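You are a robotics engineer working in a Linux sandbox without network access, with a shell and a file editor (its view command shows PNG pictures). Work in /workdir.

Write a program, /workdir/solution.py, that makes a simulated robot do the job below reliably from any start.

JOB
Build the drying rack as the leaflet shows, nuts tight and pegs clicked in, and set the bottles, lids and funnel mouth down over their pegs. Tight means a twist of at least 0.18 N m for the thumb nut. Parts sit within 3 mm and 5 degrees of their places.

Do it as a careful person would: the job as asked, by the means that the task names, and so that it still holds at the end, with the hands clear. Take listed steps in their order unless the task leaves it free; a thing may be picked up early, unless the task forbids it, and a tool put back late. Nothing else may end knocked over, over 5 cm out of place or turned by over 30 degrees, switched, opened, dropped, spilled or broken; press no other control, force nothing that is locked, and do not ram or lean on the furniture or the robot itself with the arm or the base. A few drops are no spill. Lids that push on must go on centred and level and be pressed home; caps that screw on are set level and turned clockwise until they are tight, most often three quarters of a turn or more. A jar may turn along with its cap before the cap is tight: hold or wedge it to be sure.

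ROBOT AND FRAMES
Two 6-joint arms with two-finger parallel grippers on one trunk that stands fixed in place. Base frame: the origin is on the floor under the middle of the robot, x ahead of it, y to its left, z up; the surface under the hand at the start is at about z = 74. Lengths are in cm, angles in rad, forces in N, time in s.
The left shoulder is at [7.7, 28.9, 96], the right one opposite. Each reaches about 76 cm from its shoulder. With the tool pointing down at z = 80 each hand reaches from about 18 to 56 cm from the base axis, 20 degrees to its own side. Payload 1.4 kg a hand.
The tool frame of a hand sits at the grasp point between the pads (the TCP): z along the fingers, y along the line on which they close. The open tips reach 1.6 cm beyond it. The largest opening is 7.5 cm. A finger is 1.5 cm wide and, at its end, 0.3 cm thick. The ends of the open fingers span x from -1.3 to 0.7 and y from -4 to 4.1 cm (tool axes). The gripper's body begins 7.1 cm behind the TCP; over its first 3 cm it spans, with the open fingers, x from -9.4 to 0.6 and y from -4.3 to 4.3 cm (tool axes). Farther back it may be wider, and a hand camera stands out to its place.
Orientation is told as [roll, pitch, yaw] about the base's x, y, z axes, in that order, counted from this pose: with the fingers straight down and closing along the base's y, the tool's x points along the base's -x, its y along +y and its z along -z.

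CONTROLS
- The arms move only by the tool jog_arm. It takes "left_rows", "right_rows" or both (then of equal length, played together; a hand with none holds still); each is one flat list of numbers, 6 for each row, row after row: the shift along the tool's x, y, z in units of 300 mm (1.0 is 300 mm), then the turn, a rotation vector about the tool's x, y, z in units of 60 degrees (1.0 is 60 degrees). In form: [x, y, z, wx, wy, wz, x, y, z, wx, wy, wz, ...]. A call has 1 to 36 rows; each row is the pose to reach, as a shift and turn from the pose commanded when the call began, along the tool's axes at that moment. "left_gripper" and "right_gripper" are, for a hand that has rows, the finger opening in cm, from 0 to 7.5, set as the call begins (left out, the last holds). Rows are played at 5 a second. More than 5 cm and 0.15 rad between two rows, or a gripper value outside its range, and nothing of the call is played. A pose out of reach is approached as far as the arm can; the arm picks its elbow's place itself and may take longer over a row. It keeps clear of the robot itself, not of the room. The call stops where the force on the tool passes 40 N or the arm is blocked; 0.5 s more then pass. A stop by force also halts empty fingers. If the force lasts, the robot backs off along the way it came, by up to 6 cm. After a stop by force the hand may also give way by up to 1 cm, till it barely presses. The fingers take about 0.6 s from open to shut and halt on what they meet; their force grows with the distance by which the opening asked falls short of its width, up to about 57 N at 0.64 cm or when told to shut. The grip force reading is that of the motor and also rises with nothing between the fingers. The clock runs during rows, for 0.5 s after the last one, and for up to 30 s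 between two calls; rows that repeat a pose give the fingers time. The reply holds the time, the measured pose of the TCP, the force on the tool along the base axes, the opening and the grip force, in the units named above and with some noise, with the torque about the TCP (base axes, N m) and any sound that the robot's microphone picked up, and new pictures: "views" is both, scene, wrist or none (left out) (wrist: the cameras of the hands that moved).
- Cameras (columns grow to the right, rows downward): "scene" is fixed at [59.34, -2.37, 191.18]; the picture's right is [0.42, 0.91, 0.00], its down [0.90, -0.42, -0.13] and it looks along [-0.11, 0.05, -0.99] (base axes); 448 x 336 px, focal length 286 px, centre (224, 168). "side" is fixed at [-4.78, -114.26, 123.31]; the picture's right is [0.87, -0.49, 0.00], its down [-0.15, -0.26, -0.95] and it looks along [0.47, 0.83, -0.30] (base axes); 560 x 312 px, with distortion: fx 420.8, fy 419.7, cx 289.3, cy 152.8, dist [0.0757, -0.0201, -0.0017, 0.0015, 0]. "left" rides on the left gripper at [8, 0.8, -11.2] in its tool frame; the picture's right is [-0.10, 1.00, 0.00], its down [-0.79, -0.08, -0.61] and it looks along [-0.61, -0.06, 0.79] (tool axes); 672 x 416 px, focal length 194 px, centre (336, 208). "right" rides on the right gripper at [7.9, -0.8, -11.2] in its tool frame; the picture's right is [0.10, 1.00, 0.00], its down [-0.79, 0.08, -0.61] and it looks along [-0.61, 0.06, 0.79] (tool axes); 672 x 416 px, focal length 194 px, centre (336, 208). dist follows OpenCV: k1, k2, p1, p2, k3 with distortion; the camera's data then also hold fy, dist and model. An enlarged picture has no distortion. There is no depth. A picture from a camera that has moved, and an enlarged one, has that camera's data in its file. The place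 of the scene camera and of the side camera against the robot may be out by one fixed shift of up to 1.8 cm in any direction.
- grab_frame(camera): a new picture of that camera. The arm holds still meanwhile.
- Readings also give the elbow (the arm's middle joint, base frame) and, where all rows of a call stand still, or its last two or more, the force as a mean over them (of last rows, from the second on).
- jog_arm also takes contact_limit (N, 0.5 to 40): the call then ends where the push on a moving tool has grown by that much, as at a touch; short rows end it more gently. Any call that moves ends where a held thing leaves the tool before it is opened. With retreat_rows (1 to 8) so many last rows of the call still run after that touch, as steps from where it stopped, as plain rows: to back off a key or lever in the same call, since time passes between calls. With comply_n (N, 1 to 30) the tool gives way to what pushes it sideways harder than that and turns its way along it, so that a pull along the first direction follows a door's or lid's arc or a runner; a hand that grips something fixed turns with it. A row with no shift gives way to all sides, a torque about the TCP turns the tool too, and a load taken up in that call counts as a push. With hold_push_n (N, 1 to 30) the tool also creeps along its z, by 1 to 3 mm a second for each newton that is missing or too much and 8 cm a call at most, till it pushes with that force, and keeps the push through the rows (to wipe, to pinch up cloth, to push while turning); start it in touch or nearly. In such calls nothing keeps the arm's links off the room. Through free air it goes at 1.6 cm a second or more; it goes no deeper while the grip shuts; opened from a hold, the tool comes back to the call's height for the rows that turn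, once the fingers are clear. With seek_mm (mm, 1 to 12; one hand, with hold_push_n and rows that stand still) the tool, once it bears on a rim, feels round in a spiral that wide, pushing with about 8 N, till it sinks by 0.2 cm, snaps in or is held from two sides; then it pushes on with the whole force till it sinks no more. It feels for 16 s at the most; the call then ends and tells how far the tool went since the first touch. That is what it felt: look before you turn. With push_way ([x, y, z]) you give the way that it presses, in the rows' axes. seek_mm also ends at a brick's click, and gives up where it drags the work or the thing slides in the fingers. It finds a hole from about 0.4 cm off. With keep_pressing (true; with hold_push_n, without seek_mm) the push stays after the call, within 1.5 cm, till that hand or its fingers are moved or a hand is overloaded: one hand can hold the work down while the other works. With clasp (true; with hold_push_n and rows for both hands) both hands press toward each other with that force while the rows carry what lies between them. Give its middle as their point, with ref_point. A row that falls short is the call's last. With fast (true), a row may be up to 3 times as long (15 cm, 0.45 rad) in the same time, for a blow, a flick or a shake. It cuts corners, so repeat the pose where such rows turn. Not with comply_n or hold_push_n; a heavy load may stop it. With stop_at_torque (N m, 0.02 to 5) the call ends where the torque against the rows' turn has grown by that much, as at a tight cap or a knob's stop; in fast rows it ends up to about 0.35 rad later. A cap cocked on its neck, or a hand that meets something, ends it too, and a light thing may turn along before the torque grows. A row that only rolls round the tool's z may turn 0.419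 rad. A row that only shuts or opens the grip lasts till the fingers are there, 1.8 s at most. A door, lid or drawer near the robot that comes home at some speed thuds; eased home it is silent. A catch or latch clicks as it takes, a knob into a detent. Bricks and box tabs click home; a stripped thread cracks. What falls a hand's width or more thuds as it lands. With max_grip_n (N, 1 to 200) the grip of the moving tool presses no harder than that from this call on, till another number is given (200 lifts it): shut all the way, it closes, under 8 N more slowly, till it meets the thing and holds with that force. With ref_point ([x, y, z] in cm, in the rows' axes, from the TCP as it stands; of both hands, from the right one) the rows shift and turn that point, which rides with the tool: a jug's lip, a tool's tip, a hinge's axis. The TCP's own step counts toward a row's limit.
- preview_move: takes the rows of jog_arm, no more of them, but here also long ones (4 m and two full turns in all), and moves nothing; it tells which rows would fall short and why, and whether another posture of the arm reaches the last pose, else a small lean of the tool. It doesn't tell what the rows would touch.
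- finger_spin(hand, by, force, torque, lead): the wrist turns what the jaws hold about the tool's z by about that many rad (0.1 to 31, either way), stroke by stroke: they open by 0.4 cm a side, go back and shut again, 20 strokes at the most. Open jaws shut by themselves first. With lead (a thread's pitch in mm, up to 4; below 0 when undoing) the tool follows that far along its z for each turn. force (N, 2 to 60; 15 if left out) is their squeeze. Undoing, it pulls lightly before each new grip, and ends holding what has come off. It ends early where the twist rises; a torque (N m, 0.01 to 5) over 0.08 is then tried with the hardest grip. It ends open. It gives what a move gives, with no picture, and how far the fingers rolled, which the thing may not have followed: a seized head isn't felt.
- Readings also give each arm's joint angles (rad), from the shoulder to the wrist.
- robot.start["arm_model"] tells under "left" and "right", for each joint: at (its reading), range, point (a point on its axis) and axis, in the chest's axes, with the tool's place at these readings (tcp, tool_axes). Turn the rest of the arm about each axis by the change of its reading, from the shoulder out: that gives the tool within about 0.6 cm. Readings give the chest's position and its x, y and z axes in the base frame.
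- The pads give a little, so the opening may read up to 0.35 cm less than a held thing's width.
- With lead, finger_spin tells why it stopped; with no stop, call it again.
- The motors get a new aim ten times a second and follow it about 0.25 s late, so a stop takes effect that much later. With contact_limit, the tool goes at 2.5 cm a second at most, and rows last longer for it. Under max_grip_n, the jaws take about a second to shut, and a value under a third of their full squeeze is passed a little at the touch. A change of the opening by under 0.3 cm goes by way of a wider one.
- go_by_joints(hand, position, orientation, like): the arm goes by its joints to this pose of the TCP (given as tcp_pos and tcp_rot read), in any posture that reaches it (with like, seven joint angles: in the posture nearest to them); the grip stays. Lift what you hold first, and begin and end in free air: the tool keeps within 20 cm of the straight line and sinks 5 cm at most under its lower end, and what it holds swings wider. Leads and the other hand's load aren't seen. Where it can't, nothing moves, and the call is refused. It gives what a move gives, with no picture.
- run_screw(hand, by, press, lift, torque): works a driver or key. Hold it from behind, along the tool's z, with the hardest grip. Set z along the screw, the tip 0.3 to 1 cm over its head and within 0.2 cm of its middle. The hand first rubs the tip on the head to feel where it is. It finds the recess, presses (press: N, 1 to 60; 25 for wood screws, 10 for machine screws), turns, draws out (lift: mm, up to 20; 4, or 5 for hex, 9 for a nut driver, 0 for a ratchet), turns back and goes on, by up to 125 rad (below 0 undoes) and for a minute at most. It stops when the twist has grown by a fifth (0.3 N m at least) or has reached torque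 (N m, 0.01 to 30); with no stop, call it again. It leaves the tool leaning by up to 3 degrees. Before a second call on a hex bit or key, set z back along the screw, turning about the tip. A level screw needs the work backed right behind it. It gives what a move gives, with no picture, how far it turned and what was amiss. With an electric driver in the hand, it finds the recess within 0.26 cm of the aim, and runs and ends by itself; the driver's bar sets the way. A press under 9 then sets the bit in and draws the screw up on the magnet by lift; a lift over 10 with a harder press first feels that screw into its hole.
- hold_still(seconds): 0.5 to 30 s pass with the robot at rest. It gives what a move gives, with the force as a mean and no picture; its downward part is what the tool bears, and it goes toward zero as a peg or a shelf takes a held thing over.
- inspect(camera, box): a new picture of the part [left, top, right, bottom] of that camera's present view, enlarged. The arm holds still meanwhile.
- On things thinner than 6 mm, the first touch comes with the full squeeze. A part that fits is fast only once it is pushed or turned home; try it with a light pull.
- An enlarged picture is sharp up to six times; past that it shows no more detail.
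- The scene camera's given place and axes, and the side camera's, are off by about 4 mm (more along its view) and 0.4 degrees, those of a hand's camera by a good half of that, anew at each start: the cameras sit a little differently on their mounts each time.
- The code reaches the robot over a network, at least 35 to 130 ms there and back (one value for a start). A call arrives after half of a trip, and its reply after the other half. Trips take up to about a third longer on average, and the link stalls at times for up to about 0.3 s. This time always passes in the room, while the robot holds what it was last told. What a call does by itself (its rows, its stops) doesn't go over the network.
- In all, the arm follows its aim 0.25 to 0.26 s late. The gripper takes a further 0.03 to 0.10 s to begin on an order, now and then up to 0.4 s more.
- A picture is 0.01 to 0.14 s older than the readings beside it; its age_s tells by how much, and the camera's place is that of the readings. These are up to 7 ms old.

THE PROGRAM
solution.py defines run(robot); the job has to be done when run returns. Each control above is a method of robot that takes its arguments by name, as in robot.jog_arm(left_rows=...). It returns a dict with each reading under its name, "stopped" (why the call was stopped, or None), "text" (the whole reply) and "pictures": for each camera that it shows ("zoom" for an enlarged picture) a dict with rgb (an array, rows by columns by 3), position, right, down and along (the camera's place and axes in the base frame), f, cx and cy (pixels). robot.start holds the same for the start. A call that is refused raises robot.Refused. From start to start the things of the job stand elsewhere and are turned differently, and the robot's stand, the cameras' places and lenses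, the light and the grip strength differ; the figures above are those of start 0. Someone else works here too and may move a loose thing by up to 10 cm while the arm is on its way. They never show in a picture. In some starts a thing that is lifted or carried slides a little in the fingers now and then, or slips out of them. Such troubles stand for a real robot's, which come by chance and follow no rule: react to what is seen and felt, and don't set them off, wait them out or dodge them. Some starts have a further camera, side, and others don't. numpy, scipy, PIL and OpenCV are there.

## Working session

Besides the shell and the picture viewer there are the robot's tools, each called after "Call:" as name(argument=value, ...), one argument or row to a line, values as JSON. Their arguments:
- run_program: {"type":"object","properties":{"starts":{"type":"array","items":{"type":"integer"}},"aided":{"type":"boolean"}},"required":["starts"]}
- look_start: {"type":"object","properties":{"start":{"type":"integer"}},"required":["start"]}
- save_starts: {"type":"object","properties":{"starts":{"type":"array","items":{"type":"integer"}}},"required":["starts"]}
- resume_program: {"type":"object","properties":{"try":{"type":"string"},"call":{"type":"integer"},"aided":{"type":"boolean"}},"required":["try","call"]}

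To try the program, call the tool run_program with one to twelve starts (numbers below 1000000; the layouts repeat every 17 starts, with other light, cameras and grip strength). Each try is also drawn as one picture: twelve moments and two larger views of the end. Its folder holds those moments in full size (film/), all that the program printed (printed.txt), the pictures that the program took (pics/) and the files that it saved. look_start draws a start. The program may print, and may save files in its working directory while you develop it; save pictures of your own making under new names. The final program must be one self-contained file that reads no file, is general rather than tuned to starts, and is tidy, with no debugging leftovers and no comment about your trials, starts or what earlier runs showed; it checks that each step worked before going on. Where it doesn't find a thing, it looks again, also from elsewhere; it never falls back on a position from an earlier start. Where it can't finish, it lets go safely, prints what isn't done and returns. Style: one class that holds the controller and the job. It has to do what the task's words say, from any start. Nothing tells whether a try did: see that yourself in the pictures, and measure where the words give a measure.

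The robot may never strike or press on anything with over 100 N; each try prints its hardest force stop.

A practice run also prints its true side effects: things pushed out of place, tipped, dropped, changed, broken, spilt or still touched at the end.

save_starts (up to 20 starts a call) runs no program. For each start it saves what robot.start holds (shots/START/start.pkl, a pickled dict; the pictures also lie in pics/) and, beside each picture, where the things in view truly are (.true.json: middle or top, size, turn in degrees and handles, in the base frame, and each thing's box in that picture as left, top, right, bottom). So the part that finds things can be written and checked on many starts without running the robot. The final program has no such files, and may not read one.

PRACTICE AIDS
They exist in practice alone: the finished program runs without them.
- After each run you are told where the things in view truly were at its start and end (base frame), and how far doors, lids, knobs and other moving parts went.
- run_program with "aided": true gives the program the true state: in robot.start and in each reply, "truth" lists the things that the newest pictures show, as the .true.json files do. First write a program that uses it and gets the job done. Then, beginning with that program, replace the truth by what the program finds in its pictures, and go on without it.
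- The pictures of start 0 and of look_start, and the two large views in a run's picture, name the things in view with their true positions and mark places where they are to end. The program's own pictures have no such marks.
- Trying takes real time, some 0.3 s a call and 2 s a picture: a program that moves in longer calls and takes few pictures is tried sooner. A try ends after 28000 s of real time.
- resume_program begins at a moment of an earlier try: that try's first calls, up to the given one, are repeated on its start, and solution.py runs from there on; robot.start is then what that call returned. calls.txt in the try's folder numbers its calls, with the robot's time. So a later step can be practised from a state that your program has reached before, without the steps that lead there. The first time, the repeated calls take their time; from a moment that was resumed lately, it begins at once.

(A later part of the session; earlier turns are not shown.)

```bash
cd /workdir && wc -l src/* && cat src/80_job.py
```

```text
    46 src/10_head.py
    79 src/15_helpers.py
   155 src/17_shapes.py
    39 src/20_init.py
   211 src/30_arm.py
   207 src/40_vision.py
    90 src/45_calib.py
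   147 src/50_find.py
   161 src/55_survey.py
   194 src/60_plan.py
   317 src/70_hand.py
   274 src/80_job.py
     3 src/99_run.py
  1923 total
    # ------------------------------------------------------------------ the steps of the job

    def bring(self, kind, place, height):
        """Brings a part to a height over a place in the deck's frame. Gives its arm, and the place as it is spun."""
        arm, goal = self.fetch(kind, self.deck.pose @ place)
        self.travel(arm, self.holding(arm, raised(goal, height)))
        return arm, invert(self.deck.pose) @ goal

    def seat(self):
        """The deck's pose on the pan's studs, its row of four holes away from the robot."""
        return raised(self.pan.pose, DECK_HEIGHT) @ level(0, 0, 0, np.pi * (self.pan.pose[0, 1] < 0))

    def sight_pan(self, view, shift):
        """Where a picture shows the pan, which is in doubt by a shift. None if it shows too little of it."""
        doubt = swung(spread(shift, 0.02 * shift), view.eye, self.pan.pose)
        fit = self.locate(self.pan, self.pan.pose, doubt, [view], 5)
        self.show(view, self.pan, fit, "pan")
        if fit.points > 30 and (fit.score < 0.25 or np.linalg.norm((fit.pose - self.pan.pose)[:2, 3]) > 0.9):
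            raise Mishap("the pan is not where it was")
        return level(*fit.pose[:2, 3], TABLE, yaw_of(fit.pose)) if fit.points > 30 else None

    def mount_deck(self):
        """Lays the deck on the pan's studs. It hides them on the way, so the empty hand looks at the pan first."""
        deck, pan, move = self.deck, self.pan, self.choose([self.deck], self.seat())
        if move.cost < np.inf:
            over = raised(self.seat(), 8.0) @ move.grasp
            tools = frame(np.outer([7, 5, 3, 0], unit(over[:3, 0] * [1, 1, 0]))) @ over
            self.reach_in(move.arm, tools[np.argmax(np.minimum(self.joints_for(move.arm, tools)[1], 0.05))], move.width + NARROW)
            seen = self.sight_pan(self.look(move.arm), 0.3)
            self.move_rack(np.eye(4) if seen is None else seen @ invert(pan.pose))
        arm, _ = self.fetch("deck", self.seat())
        self.sight_pan(self.look(None, carry(pan.pose, SHAPES["pan"].corners * 1.2)), 0.3)
        self.travel(arm, self.holding(arm, raised(self.seat(), 5.0)))
        for yaw in np.array([0, 0.6, -0.6, 1.2, -1.2]) * DEG:
            goal = self.seat() @ level(0, 0, 0, yaw)
            self.gauge(arm)
            self.settle(arm, self.holding(arm, raised(goal, 3.0)))
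            self.gauge(arm)
            if any(height < 1.95 for height in self.taps(arm, goal, 2.4, 9)):
                self.gauge(arm)
                self.log("found at", deck.pose[:2, 3], np.degrees(yaw_of(deck.pose)), pan.pose[:2, 3], np.degrees(yaw_of(pan.pose)))
                self.log("ends", carry(invert(goal) @ deck.pose, STUD_HOLES)[:, 2])
                if carry(invert(goal) @ deck.pose, STUD_HOLES)[:, 2].max() < 2.15:
                    break
        else:
            raise Mishap("the deck did not find its studs")
        deck.home = goal = level(*deck.pose[:2, 3], goal[2, 3], yaw_of(deck.pose))
        for height in (1.2, 0.0):
            self.slide(arm, self.holding(arm, raised(goal, height)), 3.0, push=(deck.grip[:3, 3], 3, 3))
        self.log("down", difference(self.tool(arm) @ deck.grip, self.seat()) * [1, 1, 1, 57, 57, 57])
        self.release(arm)
        deck.pose, view = self.seat(), self.look(arm)
        doubt = swung(spread(0.25, 0.006), view.eye, pan.pose)
        fits = [self.locate(thing, thing.pose, doubt, [view], 5) for thing in (deck, pan)]
        self.log("seated", [(round(fit.score, 2), fit.points) for fit in fits], difference(fits[0].pose, fits[1].pose))
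        if min(fit.score for fit in fits) < 0.3 or np.linalg.norm((fits[0].pose - fits[1].pose)[:2, 3]) > 0.7:
            raise Mishap("the deck is not seated")
        return deck

    def start_nut(self, place):
        """Sets a thumb nut on a stud."""
        arm, place = self.bring("nut", place, 4.5)
        nut = arm.held
        goals = (self.line_up(arm, place, heights) for heights in ((3.0, 1.7), (1.9,)))
        if not any(height < 0.77 for goal in goals for height in self.taps(arm, goal, 1.2, 8)):
            raise Mishap("the nut did not find its stud")
        nut.home = self.deck.pose @ place
        self.release(arm)
        if self.survey_part(arm, nut, place)[0] > 0.4:
            raise Mishap("the nut does not sit on its stud")
        nut.state, nut.turned = "started", 0.0
        return nut

    def widest_stroke(self, nut, goal):
        """The arm and the grasp that can turn a nut farthest, with the nut's first and last spin."""
        relief, strokes = self.relief(nut), []
        grasps, widths, _, drawbacks = self.grasps("nut")
        for arm in self.arms.values():
            costs, poses = self.stances(arm, "nut", goal, grasps, widths, relief, NARROW, 48)
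            for grasp, drawback, row in zip(grasps, drawbacks, np.roll(costs, 24, 1)):
                edges = np.flatnonzero(np.diff(np.r_[0, row < 2.2, 0])).reshape(-1, 2)
                strokes += [Record(arm=arm, grasp=grasp, first=yaw_of(poses[end - 25]), span=(end - 1 - begin) * 7.5 * DEG,
                                   drawback=drawback + row[begin:end].mean()) for begin, end in edges]
        if not strokes:
            raise Mishap("the nut is out of reach")
        return max(strokes, key=lambda stroke: stroke.span - stroke.drawback)

    def tighten(self, nut, place):
        """Screws a nut down stroke by stroke, at last in small steps, till it resists with well over the twist asked for."""
        stroke = self.widest_stroke(nut, self.deck.pose @ place)
        arm, middle, unseen, twist = stroke.arm, stroke.span / 2, np.inf, 0.0
        self.log("stroke", arm.name, np.degrees(stroke.span), stroke.grasp[:3, 2:].T)

        def tools(angles, lift=0.0):
            centre = (self.deck.pose @ place)[:3, 3] + (max(NUT_REST - PITCH * nut.turned / (2 * np.pi), 0) + lift) * UP
            return frame(centre, turn(np.multiply.outer(stroke.first - angles, UP))) @ stroke.grasp

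        def swing(start, end, **options):
            angles = np.linspace(start, end, 2 + int(abs(end - start) / 0.15))[1:]
            return self.follow(arm, self.joints_for(arm, tools(angles))[0], **options)

        while twist < TIGHT:
            if nut.turned > 2.5 * FREE_RUN:
                raise Failed("a nut does not get tight")
            if unseen > 9:
                self.reach_in(arm, tools(middle, 3.0), nut.width + 1.6)
                self.sight_rack(arm, nut, 4.0)
                self.slide(arm, tools(middle), 6.0)
                swing(middle, 0.0, rest=1)
                unseen = 0.0
            self.settle(arm, tools(0.0))
            self.fingers(arm, 0.0)
            if abs(arm.gap - nut.width) > 0.5:
                nut.state = "loose"
                raise Mishap("the nut is not on its stud")
            angle, twist = np.clip(FREE_RUN - nut.turned, 0.1, stroke.span), 0.0
            if not swing(0.0, angle, push=([0, 0, 1], 2, 2), stop_at_torque=0.4):
                angle, unseen = (0.3 - difference(self.tool(arm), tools(0.0))[5]) % (2 * np.pi) - 0.3, np.inf
            while angle < stroke.span - 0.1 and twist < TIGHT and arm.gap > nut.width - 0.5:
                step = 0.2 if arm.moment[2] < 0.2 else 0.08
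                push = 4 + 14 * np.clip(arm.moment[2], 0, TIGHT)  # it keeps the pan from turning along
                swing(angle, angle + step, push=([0, 0, 1], push, push), rest=1)
                angle, twist = angle + step, arm.moment[2]
                self.log("twist", np.degrees(nut.turned + angle), arm.moment, arm.gap)
            nut.turned, unseen = nut.turned + max(angle, 0.5), unseen + angle
            self.log("stroked", arm.gap, np.degrees(nut.turned), arm.moment, arm.force)
            self.relax(arm)
            self.fingers(arm, nut.width + 1.6)
            if unseen > 9 or twist >= TIGHT:
                swing(angle, middle)
                self.rise(arm, 3.0)
            else:
                swing(angle, 0.0, rest=1)
        return arm

    def fit_nut(self, place):
        nut = next((thing for thing in self.things if thing.state == "started"), None) or self.start_nut(place)
        arm = self.tighten(nut, place)
        nut.pose = self.deck.pose @ place
        if self.survey_part(arm, nut, place)[1] > 0.45:
            raise Mishap("the nut is not down")
        return nut

    def insert_peg(self, kind, place):
        """Sets a peg in a hole and presses it. Gives the arm that holds it."""
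        arm, place = self.bring(kind, place, 4.5)
        for heights in ((3.0, 1.5), (1.7,)):
            seat = self.line_up(arm, place, heights)
            if any(self.bear_down(arm, seat) for _ in self.taps(arm, seat, 1.0, 6)):
                return arm
        raise Mishap("the peg did not find its hole")

    def press_peg(self, peg, seat):
        """Grips a peg that stands in its hole and presses it. Gives the arm that holds it."""
        for _ in range(3):
            move = self.plan(peg, seat, 0)
            if move.cost < np.inf:
                self.tried.append(move)
                self.pick(move)
                if move.arm.held:
                    self.bear_down(move.arm, move.end)
                    return move.arm
        raise Mishap("the peg could not be gripped in its hole")

    def fit_peg(self, kind, place):
        """Clicks a peg into a hole. One that sticks halfway is never pulled, lest the rack come along, but pressed anew."""
        for _ in range(3):
            seat = self.deck.pose @ place
            stuck = [thing for thing in self.things if thing.kind == kind and np.linalg.norm((thing.pose - seat)[:3, 3]) < 0.85]
            arm = self.press_peg(stuck[0], seat) if stuck else self.insert_peg(kind, place)
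            peg = arm.held
            peg.home = self.tool(arm) @ peg.grip
            self.release(arm)
            peg.pose = self.deck.pose @ place
            if "snap" in self.heard:
                return peg
            _, above, lean = self.survey_part(arm, peg, place)
        if above < 0.12 and lean < 2.5 * DEG:
            return peg
        peg.pose = self.flipped(kind, peg.pose) if kind == "short peg" else peg.pose  # its ends are easily mixed up
        raise Mishap("the peg did not click")

    def fit_cover(self, kind, place):
        """Sets a bottle, a lid or the funnel mouth down over a peg."""
        for astray in ASTRAY:
            arm, spun = self.bring(kind, place, COVERS[kind] + 2.5)
            cover, goal = arm.held, self.line_up(arm, spun, (COVERS[kind] + 1.2, 1.2))
            self.settle(arm, self.holding(arm, raised(goal, 0.08)), 0.06)
            self.log("set down", difference(self.tool(arm) @ cover.grip, goal) * [1, 1, 1, 57, 57, 57])
            self.release(arm)
            aside, above, lean = self.survey_part(arm, cover, spun)
            if aside < astray and above < 0.6 and lean < 4 * DEG:
                return cover
        raise Mishap(f"the {kind} does not sit right")

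    @staticmethod
    def place(step):
        """Where a step's part belongs, in the deck's frame."""
        kind, hole = STEPS[step]
        return frame(np.array(hole) - ("peg" in kind) * UP)

    def install(self, step):
        """Does one step of the leaflet."""
        kind, place, self.heard = STEPS[step][0], self.place(step), ""
        if kind == "deck":
            thing = self.mount_deck()
        elif kind == "nut":
            thing = self.fit_nut(place)
        elif kind in COVERS:
            thing = self.fit_cover(kind, place)
        else:
            thing = self.fit_peg(kind, place)
        thing.state, self.done[step], self.shunned = "placed", thing, []

    def open_steps(self):
        return [step for step in range(len(STEPS)) if step not in self.done or self.done[step].state != "placed"]

    def clear_hands(self):
        """Puts back what a hand still holds, and takes both hands away from the table."""
        for arm in self.arms.values():
            if arm.held is not None and not self.grips(arm):
                arm.held = None
            thing = arm.held
            if thing is not None:
                thing.returns += 1
                if thing.returns > 2 or np.linalg.norm((self.tool(arm) @ thing.grip - thing.home)[:3, 3]) < 1.2:
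                    self.release(arm)
                else:
                    self.rise(arm, 3.0)
                    self.put_down(arm, thing.home)
            elif self.tool(arm)[2, 3] < TABLE + 14:
                self.fingers(arm, arm.gap + NARROW)
                self.rise(arm, 4.0)
        for arm in self.arms.values():
            self.park(arm)

    def work(self):
        """Does the job. After a mishap it clears its hands, looks everything over and goes on from there."""
        mishaps, unsure, inspected = Counter(), False, False
        try:
            while True:
                step = min(self.open_steps(), default=None)
                try:
                    if unsure:
                        self.clear_hands()
                        if self.deck is not None:
                            self.take_stock(step)
                        unsure = False
                    elif self.deck is None:
                        self.survey()
                    elif step is not None:
                        self.log("STEP", step, STEPS[step][0])
                        self.install(step)
                        self.save(str(step))
                        inspected = False
                    elif not inspected:
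                        unsure = inspected = True
                    else:
                        break
                except (Mishap, self.robot.Refused, np.linalg.LinAlgError) as mishap:
                    self.log("MISHAP", mishap)
                    mishaps[step], unsure = mishaps[step] + 1, True
                    self.shunned += self.tried[-1:]
                    if step == 0 and mishaps[step] % 3 == 0:  # the first survey itself may have been wrong
                        self.deck = None
                    if mishaps[step] > 7:
                        raise Failed(mishap) from mishap
        except Failed as error:
            print(f"Stopped: {error}. Not done:", ", ".join(STEPS[step][0] for step in self.open_steps()))
        for _ in range(4):
            with suppress(Mishap, self.robot.Refused):
                self.clear_hands()
                break
```

```bash
cd /workdir && cat src/10_head.py && sed -n 1,400p src/70_hand.py
```

```text
"""Builds the drying rack with two soft arms and puts the bottles, funnel and lids on it.

Lengths are in cm and angles in rad. Poses are 4 x 4 matrices in the base frame. A round part's
frame has its origin in the end that is to point down, and its z along the part.
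"""
import itertools
from collections import Counter
from contextlib import suppress
from types import SimpleNamespace as Record

import cv2
import numpy as np
from numpy.linalg import inv as invert
from scipy.optimize import least_squares
from scipy.spatial import ConvexHull
from scipy.spatial.transform import Rotation

DEG = np.pi / 180
UP = np.array([0.0, 0.0, 1.0])
TABLE = 74.0
CELL = 0.25
DICE = np.random.default_rng(0).standard_normal((600, 6)) * np.linspace(0, 1.4, 600)[:, None]
GRID = np.stack(np.meshgrid(np.arange(12, 88, CELL), np.arange(-78, 78, CELL), indexing="ij"), -1)

# The arms. Joints are counted alike on both: yaw, shoulder, elbow, wrist pitch, wrist yaw, roll.
SIDE = {"left": 1.0, "right": -1.0}
LINKS = np.array([[0, 0, 0], [2, 0, 0], [0, 0, 26.4], [24.5, 0, 6], [7.4, 0, 0], [0, 0, 0]], float)
JOINT_AXES = (2, 1, 1, 1, 2, 0)
JOINT_LOW = np.array([-1.9, -1.53, -1.06, -1.535, -1.535, -2.055])
JOINT_HIGH = np.array([1.9, 2.05, 1.48, 1.535, 1.535, 2.055])
FLANGE = np.array([[0, 0, 1, 16.63], [0, 1, 0, 0], [-1, 0, 0, -4.4], [0, 0, 0, 1]], float)
FINGERS_DOWN = np.diag([-1.0, 1.0, -1.0])
LINK_MASSES = (0.0, 1.24, 0.85, 0.46, 0.35, 0.65)  # kg
STIFFNESS = np.array([80.0, 80.0, 80.0, 20.0, 20.0, 9.0])  # N m / rad
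DEAD_BAND = np.array([0.23, 0.22, 0.24, 0.38, 0.34, 0.32]) * DEG  # of an unloaded joint, from its friction
LOAD_BAND = 0.06 * DEG  # added to that per N m
FLEX = np.array([0.0, 0.05, 0.1, 0.6, 0.6, 0.0]) * DEG  # unread bending per N m
YAW_PLAY = 0.16 * DEG  # unread backlash of the first joint, to either side
BASE_TILT = np.array([0, 0, 0, 0, -0.8 * DEG, 0])
PARKED = np.array([1.15, -0.25, 0.35, 1.25, 0.0, 0.0])
# From where a hand looks the table over: ahead of and beside the pan, height, yaw outward and tilt.
STATIONS = ((-19, 44, 95, 10, 0), (-5, 38, 94, 45, 25), (1, 34, 94, 0, 25), (-6, 28, 95, -65, 15), (-5, 18, 94, -20, 25),
            (-12, 14, 94, 45, 20), (-20, 16, 96, -15, 0))
CAMERAS = {"left": [7.96, 0.78, -11.21, -0.496, -0.548, 1.602], "right": [7.94, -0.79, -11.16, -0.533, -0.484, 1.415]}


    # ------------------------------------------------------------------ measuring from close by

    def close_up(self, arm, thing, margin, more=()):
        """An enlarged picture of a thing, with a margin round it and more points in it."""
        points = np.vstack([carry(thing.pose, SHAPES[thing.kind].corners[::5])] + list(more))
        return self.look(arm, (points[:, None] + margin * np.vstack([np.eye(3), -np.eye(3)])).reshape(-1, 3))

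    def fit_closely(self, thing, guess, doubt, view):
        """Fits a part to a close-up, the more loosely the larger it is."""
        return self.locate(thing, guess, doubt, [view], 5, np.clip(0.016 * SHAPES[thing.kind].radius, 0.015, 0.035), 0.6)

    @staticmethod
    def refit(thing, pose):
        """Gives a thing a new pose, which for a round part leaves its spin about its axis as it was."""
        between = pose[:3, :3].T @ thing.pose[:3, :3]
        spin = np.arctan2(between[1, 0] - between[0, 1], between[0, 0] + between[1, 1])
        thing.pose = pose if thing.kind == "deck" else pose @ level(0, 0, 0, spin)

    def floor_under(self, thing, point):
        return point[2] - self.headroom(frame(point), np.zeros((1, 3)), self.relief(thing, thing.pose), (0,))[0]

    def examine(self, arm, thing, shift):
        """Measures a resting part from close by. Tells whether it is about where it was thought to be."""
        view = self.close_up(arm, thing, 1.0 + 2 * shift)
        if thing.kind == "deck":
            fit = self.locate(thing, thing.pose, spread(shift, 0.01, 0.15, 0.02), [view], 5)
        else:
            fit = self.fit_closely(thing, thing.pose, spread(shift, 0.07, 0.2), view)
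            if thing.kind == "short peg" and abs(fit.pose[:3, 2] @ unit((fit.pose - view.eye)[:3, 3])) < 0.65 > fit.pose[2, 2]:
                ways = fit.pose, self.flipped(thing.kind, fit.pose)
                fit, other = (self.fit_closely(thing, pose, spread(0.2, 0.07), view) for pose in ways)
                self.log("flip", self.merit(fit), self.merit(other))
                fit = other if self.merit(other) > self.merit(fit) + 0.04 else fit
            elif fit.pose[2, 2] > np.cos(7 * DEG):
                middle = carry(fit.pose, BULGES[thing.kind] * UP)
                floor = self.floor_under(thing, middle)
                guess = level(middle[0], middle[1], floor if abs(floor - fit.pose[2, 3]) < 0.45 else fit.pose[2, 3])
                upright = self.fit_closely(thing, guess, spread(0.2, 0.004, 0.1), view)
                fit = upright if upright.score > fit.score - 0.05 else fit
        self.show(view, thing, fit, "examine")
        if self.merit(fit) < CLOSE[thing.kind]:
            return False
        self.refit(thing, fit.pose)
        return True

    @staticmethod
    def grips(arm):
        """Whether the fingers still have the part between them."""
        return arm.gap > arm.held.width - 0.55

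    def fit_held(self, thing, tool, view):
        """Fits a held part to a close-up: near its last place in the fingers, unless it fits clearly better slid or pivoted."""
        axes, pinch, fits = np.kron(np.eye(2), tool[:3, :3]), tool @ frame(0.8 * UP), []
        for slip, pivot in ((1, 0), (4, 0), (2, 0.2), (2, -0.2), (2, 0.4), (2, -0.4)):
            guess = pinch @ frame(rotation=turn([0, pivot, 0])) @ invert(pinch) @ thing.pose
            doubt = np.diag(np.square([0.12 * slip, 0.08, 0.12 * slip, 0.02, 0.035 * slip, 0.02]))
            fits.append(self.fit_closely(thing, guess, swung(axes @ doubt @ axes.T, pinch, guess), view))
        self.log("held", np.array([self.merit(fit) for fit in fits]))
        best = max(fits, key=self.merit)
        return best if self.merit(best) > 1.2 * self.merit(fits[0]) else fits[0]

    def gauge(self, arm, view=None):
        """Measures how the held part sits in the fingers."""
        thing, tool = arm.held, self.tool(arm)
        if not self.grips(arm):
            raise Mishap(f"the {thing.kind} slipped out")
        thing.pose = tool @ thing.grip
        view = view or self.close_up(arm, thing, 1.4)
        fit = self.fit_held(thing, tool, view)
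        self.show(view, thing, fit, "gauge")
        if self.merit(fit) > CLOSE[thing.kind]:
            self.refit(thing, fit.pose)
            thing.grip = invert(tool) @ thing.pose

    def sight_rack(self, arm, thing, margin, more=()):
        """Moves the rack and all that is on it to where a hand's camera sees it. Gives the close-up of a thing that it took.

        A large shift counts only once the arm has come to rest, and a poor view only confirms the rack's place.
        """
        deck, merits = self.deck, []
        guess = level(*deck.pose[:2, 3], TABLE + DECK_HEIGHT, yaw_of(deck.pose))
        for shift, yaw in ((0.3, 0.01), (0.4, 0.01), (0.7, 0.02), (1.5, 0.08)):
            if merits:
                self.read(self.robot.hold_still(seconds=1.0))
            views = [self.look(arm), self.close_up(arm, thing, margin, more)]
            doubt = swung(spread(0.2, 0.01), views[0].eye, guess) + spread(shift, 0, 0, yaw)
            fit = self.locate(deck, guess, doubt, views, 5, riders=self.riders(deck))
            self.show(views[-1], deck, fit, "rack")
            merits.append(self.merit(fit))
            if merits[-1] > 0.3 and (len(merits) > 1 or np.linalg.norm((fit.pose - deck.pose)[:3, 3]) < 0.5):
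                self.move_rack(fit.pose @ invert(deck.pose))
                return views[1]
        if merits[1] < 0.21:
            raise Mishap("the rack is not where it was")
        return views[1]

    def survey_part(self, arm, thing, place):
        """Measures a part on the rack, and gives how far it is from a place: aside, above and leaning."""
        view = self.sight_rack(arm, thing, 1.8)
        fit = max((self.fit_closely(thing, raised(thing.pose, rise), spread(0.15, 0.03, 0.2), view)
                   for rise in ((0,) if thing.kind in COVERS else (0, 0.5))), key=self.merit)
        self.show(view, thing, fit, "check")
        if self.merit(fit) < 0.8 * CLOSE[thing.kind]:
            raise Mishap(f"the {thing.kind} is not where it was put")
        self.refit(thing, fit.pose)
        miss = invert(self.deck.pose @ place) @ thing.pose
        self.log("sits", thing.kind, miss[:3, 3], np.degrees(miss[:2, 2]))
        middle = carry(miss, SHAPES[thing.kind].middle)
        if thing.kind in COVERS:  # it rests on the deck, so a seeming height is in part an error of range
            ray = unit(middle - (invert(self.deck.pose @ place) @ view.eye)[:3, 3])
            middle -= miss[2, 3] * ray[2] / (ray[2] ** 2 + 0.36) * ray
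        self.log("middle", middle, (self.deck.pose @ place)[:2, :2] @ middle[:2])
        return np.linalg.norm(middle[:2]), miss[2, 3], np.arctan2(np.linalg.norm(miss[:2, 2]), miss[2, 2])

    # ------------------------------------------------------------------ taking and putting

    def carried_points(self, arm):
        """Points on a hand and on what it holds, in the tool's frame."""
        points = [BODY_POINTS, self.both_fingers(np.vstack([TIP_POINTS[::3], ROOT_POINTS]), max(arm.gap, 4))]
        if arm.held is not None:
            points += [carry(arm.held.grip, skin(piece, 2.0)) for piece in SHAPES[arm.held.kind].pieces]
        return np.vstack(points)

    def travel(self, arm, goal, grip=None):
        """Goes up, across over everything and down to a pose of the tool."""
        relief, points = {2.0: np.maximum(self.relief(arm.held)[2.0], TABLE + 6.5)}, self.carried_points(arm)
        ends, columns, ways = (self.tool(arm), goal), [], []
        for pose in ends:
            joints, room = self.joints_for(arm, frame(np.arange(0, 25, 1.5)[:, None] * UP) @ pose)
            columns.append(joints[:max(1, np.argmin(np.r_[room, -1] > 0.01))])
        for lift, fold in itertools.product((-99, 0, 3, 6, 9, 12, 16, 21), (0.0, 0.5, 1.0)):
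            top = min(pose[2, 3] for pose in ends) + lift
            up, down = (joints[:1 + max(0, int((top - pose[2, 3]) / 1.5))] for joints, pose in zip(columns, ends))
            shares = np.linspace(0, 1, 25)[1:-1, None]
            across = up[-1] + shares * (down[-1] - up[-1])
            across[:, 1:4] += fold * np.sin(np.pi * shares) * (PARKED - across)[:, 1:4]
            spare = self.headroom(self.tool(arm, across), points, relief, (2.0,))[0].min()
            ways.append((min(spare, 2.0), -len(ways), np.vstack([up[1:], across, down[::-1]])))
            if spare >= 2.0:
                break
        self.log("travel", arm.name, len(ways), round(max(way[0] for way in ways), 1))
        self.follow(arm, max(ways, key=lambda way: way[:2])[2], grip=grip, rest=4)

    def park(self, arm):
        joints = PARKED * [SIDE[arm.name], 1, 1, 1, 1, 1]
        if np.abs(arm.joints - joints).max() > 0.1:
            self.travel(arm, self.tool(arm, joints))

    def reach_in(self, arm, goal, grip=None):
        """Travels to a pose once the other arm is out of the way."""
        self.park(next(other for other in self.arms.values() if other is not arm))
        self.travel(arm, goal, grip)

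    def rise(self, arm, height):
        """Goes straight up into free air."""
        self.slide(arm, raised(self.tool(arm), height), 6.0, rest=2)
        if arm.adrift:
            self.anchor(arm)

    @staticmethod
    def height_over(thing, tool):
        """How far the hand must rise from this pose for its fingertips to be above a thing."""
        top = carry(thing.pose, SHAPES[thing.kind].corners)[:, 2].max()
        return max(3.0, top + 1.5 - carry(tool, TIP_POINTS)[:, 2].min())

    @staticmethod
    def holding(arm, pose):
        """The tool's pose that puts the held part at pose."""
        return pose @ invert(arm.held.grip)

    def surround(self, arm, thing, grasp):
        """Lowers the open fingers round a part, and does so once more if they come to rest too high or too low."""
        lift = 0.0
        for _ in range(3):
            self.slide(arm, raised(thing.pose @ grasp, lift + 0.6), 6.0, rest=2)
            self.examine(arm, thing, 0.1)
            self.settle(arm, raised(thing.pose @ grasp, lift))
            miss = (thing.pose @ grasp - self.tool(arm))[:3, 3]
            self.log("at grasp", miss)
            if np.abs(miss).max() < 0.18:
                return
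            lift += 0.6 * np.clip(miss[2], -0.3, 0.5)
            self.slide(arm, raised(thing.pose @ grasp, 1.8))
        raise Mishap(f"the hand is kept off the {thing.kind}")

    def pick(self, move):
        """Grips a part, unless it lies so far off that the move must be planned anew."""
        thing, arm = move.thing, move.arm
        thing.pose = move.start
        over = self.height_over(thing, thing.pose @ move.grasp)
        self.reach_in(arm, raised(thing.pose @ move.grasp, over), move.width + move.play)
        if not self.examine(arm, thing, 0.35):
            self.empty_places.append((thing.kind, thing.pose[:3, 3]))
            raise Mishap(f"the {thing.kind} is not where it was")
        relief, tools = self.relief(thing, thing.pose), np.array([move.start, thing.pose]) @ move.grasp
        planned, found = self.strain(arm, tools, np.full(2, move.width), relief, move.play, 3.5)
        if found > planned + 0.7 or np.linalg.norm((thing.pose - move.start)[:3, 3]) > 1.2:
            return
        self.slide(arm, raised(thing.pose @ move.grasp, over - 0.7))
        self.surround(arm, thing, move.grasp)
        thing.grip, thing.width = invert(self.tool(arm)) @ thing.pose, move.width
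        thing.home, thing.returns = thing.pose, 0
        for squeeze in (8, 200):
            self.fingers(arm, 0.0, squeeze)
            self.log("shut", arm.gap, move.width)
            if abs(arm.gap - move.width + 0.05) > 0.5:
                self.fingers(arm, move.width + move.play)
                raise Mishap(f"the fingers missed the {thing.kind}")
        arm.held = thing

    def relax(self, arm):
        """Takes the push off the hand where it is."""
        arm.lean = np.zeros(6)
        self.follow(arm, [arm.joints])

    def release(self, arm):
        """Opens the fingers and goes straight up till they are clear of the part."""
        thing = arm.held
        self.relax(arm)
        thing.pose, arm.held = self.tool(arm) @ thing.grip, None
        for gap in (arm.gap + 0.08, thing.width + NARROW):
            self.fingers(arm, gap)
        self.rise(arm, self.height_over(thing, self.tool(arm)))

    def put_down(self, arm, pose):
        """Puts the held part on the table."""
        thing = arm.held
        self.travel(arm, self.holding(arm, raised(pose, 3.0)))
        self.gauge(arm)
        self.slide(arm, self.holding(arm, raised(pose, 0.45)), 6.0, rest=1)
        self.slide(arm, self.holding(arm, raised(pose, -0.1)), 2.0, push=(thing.grip[:3, 3], 0, 1.2), rest=1)
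        self.log("set down", difference(self.tool(arm) @ thing.grip, pose) * [1, 1, 1, 57, 57, 57])
        self.release(arm)
        thing.pose = pose

    def fetch(self, kind, goal):
        """Takes up a part so that it can go to a goal, gripping it anew on the way if need be.

        Gives the arm that holds it, and the goal with the spin that suits this arm.
        """
        for _ in range(14):
            holder = next((arm for arm in self.arms.values() if arm.held), None)
            loose = [thing for thing in self.things if thing.kind == kind and thing.state == "loose"]
            loose = [thing for thing in loose if np.linalg.norm(thing.pose[:3, 3] - goal[:3, 3]) < 3] or loose
            if not loose:
                raise Mishap(f"no {kind} was found")
            move = self.choose([holder.held] if holder else loose, goal, holder)
            if move.cost > STRAINED and holder is None:
                move = self.make_room(loose, goal, move.cost) or move
            if move.cost == np.inf:
                self.empty_places += [(kind, thing.pose[:3, 3]) for thing in loose]
                raise Mishap(f"no {kind} is within reach")
            self.log("move", move.thing.kind, move.arm.name, round(move.cost, 1), "final" if move.final else move.end[:3, 2:].T,
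                     move.thing.pose[:3, 3], move.grasp[:3, 2:].T)
            if holder is None:
                self.tried.append(move)
                self.pick(move)
                if move.arm.held:
                    self.rise(move.arm, 3.5)
                    self.gauge(move.arm)
                    if move.thing.kind != kind:
                        self.put_down(move.arm, move.end)
            elif move.final:
                return holder, move.end
            else:
                self.put_down(holder, move.end)
        raise Mishap(f"the {kind} could not be gripped well")

    def line_up(self, arm, place, heights):
        """Lowers the held part over a place in the deck's frame, measuring both at each height. Gives the goal."""
        thing = arm.held
        for height in heights:
            self.slide(arm, self.holding(arm, raised(self.deck.pose @ place, height)), 6.0, rest=3)
            thing.pose = self.tool(arm) @ thing.grip
            self.gauge(arm, self.sight_rack(arm, thing, 1.5, [(self.deck.pose @ place)[:3, 3]]))
            self.log("miss", height, difference(raised(self.deck.pose @ place, height), thing.pose) * [1, 1, 1, 57, 57, 57])
        return self.deck.pose @ place

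    def taps(self, arm, goal, entry, force):
        """Taps the held part down in widening circles on the rim of its place. After each it gives how high the part stands."""
        thing, aim = arm.held, raised(goal, entry)
        for count, radius in enumerate((0.08, 0.18, 0.28, 0.2, 0.38, 0.48)):
            offsets = np.vstack([np.zeros((0 if count else 4, 3)), circle(12 if radius < 0.2 else 18) * radius, np.zeros((4, 3))])
            pushes = np.r_[np.resize([force, -2.0], len(offsets) - 2), force, force]
            commands = self.joints_for(arm, self.holding(arm, frame(offsets) @ aim))[0]
            lead = self.bands(arm, commands[0]) * [1, 0, 0, 0, 1, 1] + np.eye(6)[0] * YAW_PLAY  # the taps shake the others loose
            commands += lead * np.sign(np.diff(commands, axis=0, prepend=[arm.joints + np.eye(6)[0] * arm.play]))
            self.play(arm, commands + pushes[:, None] * self.torques(arm, commands[0], thing.grip[:3, 3]) / STIFFNESS)
            arm.lean = np.zeros(6)
            miss = (self.tool(arm) @ thing.grip - goal)[:3, 3]
            self.log("tapped", radius, difference(self.tool(arm) @ thing.grip, goal) * [1, 1, 1, 57, 57, 57])
            aim = frame(np.clip(miss, -0.3, 0.3) * [-0.5, -0.5, 0]) @ aim
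            yield miss[2]

    def bear_down(self, arm, goal):
        """Presses the held peg down ever harder till it snaps, and tells whether it is in its hole.

        The hand is kept over the hole. Left alone, it would swerve as the arm bends and sinks, and cock the peg.
        """
        peg, trim = arm.held, np.zeros(3)
        torques = self.torques(arm, arm.joints, peg.grip[:3, 3])
        bend, lag = 0.4 * FLEX * torques, self.jacobian(arm.name, arm.joints, 0 * UP)[:3] @ (torques / STIFFNESS)
        push = (torques / STIFFNESS + bend) * min(1.0, LAG / (CLICK * np.linalg.norm(lag)))
        for force, sway in PRESSES:
            clicked = "snap" in self.heard
            aside = goal[:3, 0] * (0 if clicked else sway)
            miss = (self.tool(arm, arm.joints - arm.force[2] * bend) @ peg.grip - goal)[:3, 3] - aside
            if force > CLICK and miss[2] > 0.68 and not clicked:
                return False
            trim = np.clip(trim - 0.5 * miss, -0.6, 0.6) * [1, 1, 0]
            aim = frame(trim + aside + (miss[2] - 0.15) * UP) @ goal
            with suppress(Mishap):
                self.play(arm, [self.joints_for(arm, self.holding(arm, aim))[0] + force * push] * 3)
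            self.log("pressed", force, sway, difference(self.tool(arm, arm.joints - arm.force[2] * bend) @ peg.grip, goal) * [1, 1, 1, 57, 57, 57], trim, arm.force, self.heard)
            if clicked:
                break
        return True
```

```bash
cd /workdir && for s in 61 62 63 64 65 66 67 68 69 70 71 72; do echo "== $s"; grep -E "STEP 1[0-6]|set down|stands|sits|survey" runs/051_start$s/out.txt | tail -22 | cut -c1-130 | grep -v STEP | head -0; done; grep -n "STEP 11" -A40 runs/051_start61/out.txt | grep -v 'True \[\| False \[\|still there\|~\|travel\|trim\|again\|SAVED\|held ' | cut -c1-200 | head -50
```

```text
== 61
== 62
== 63
== 64
== 65
== 66
== 67
== 68
== 69
== 70
== 71
== 72
898:[1555s #894] STEP 11 bottle
899-[1555s #894] move bottle left 1.3 final [ 44.43 -18.05 76.82] [[-0.61 0. -0.79] [-0.08 0. 5.18]]
904-[1571s #897] (119) examine bottle score 0.65 76 moved [-0.14 0.01 -0.32 -0.55 0.22 -0.21]
905-[1571s #897] move bottle left 1.5 final [ 44.28 -18.04 76.5 ] [[-0.61 0. -0.79] [ 0.35 0. 4.33]]
908-[1577s #899] (120) examine bottle score 0.62 76 moved [-0.03 -0.01 -0.01 1.08 0.09 -0.13]
910-[1580s #902] (121) examine bottle score 0.64 56 moved [ 0.11 -0. 0.02 0.44 -0.54 0.09]
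913-[1582s #903] at grasp [-0.03 -0.04 -0. ]
914-[1584s #904] shut 4.09 4.2
915-[1585s #905] shut 4.03 4.2
918-[1588s #907] (122) gauge bottle score 0.7 64 moved [ 0.04 -0.01 -0.07 0.08 3.38 0.34]
919-[1588s #907] move bottle left 0.6 final [ 44.46 -17.66 79.38] [[-0.56 -0.01 -0.83] [ 0.16 0.07 4.35]]
923-[1597s #911] (123) rack deck score 0.72 708 moved [ 0.19 -0.05 -0.01 -0.23 -0.28 0.09]
925-[1597s #911] (124) gauge bottle score 0.88 64 moved [ 0. 0.04 0.01 0.31 -0.08 -0.01]
926-[1597s #911] miss 6.95 [ 0.12 -0.16 0.12 -0.81 -0.23 -0.04]
928-[1600s #914] (125) rack deck score 0.7 618 moved [-0.02 0.05 -0.04 0. -0.02 -0.1 ]
930-[1600s #914] (126) gauge bottle score 0.85 64 moved [ 0. 0.04 -0. 0.29 -0. -0.01]
931-[1600s #914] miss 1.2 [-0. -0.15 0.03 -0.72 0.3 -0.02]
936-[1606s #918] set down [ 0.05 -0.08 0.29 -0.48 -0.01 0.09]
938-[1612s #924] (127) rack deck score 0.68 656 moved [0.07 0.04 0.14 0.38 0.15 0.06]
```

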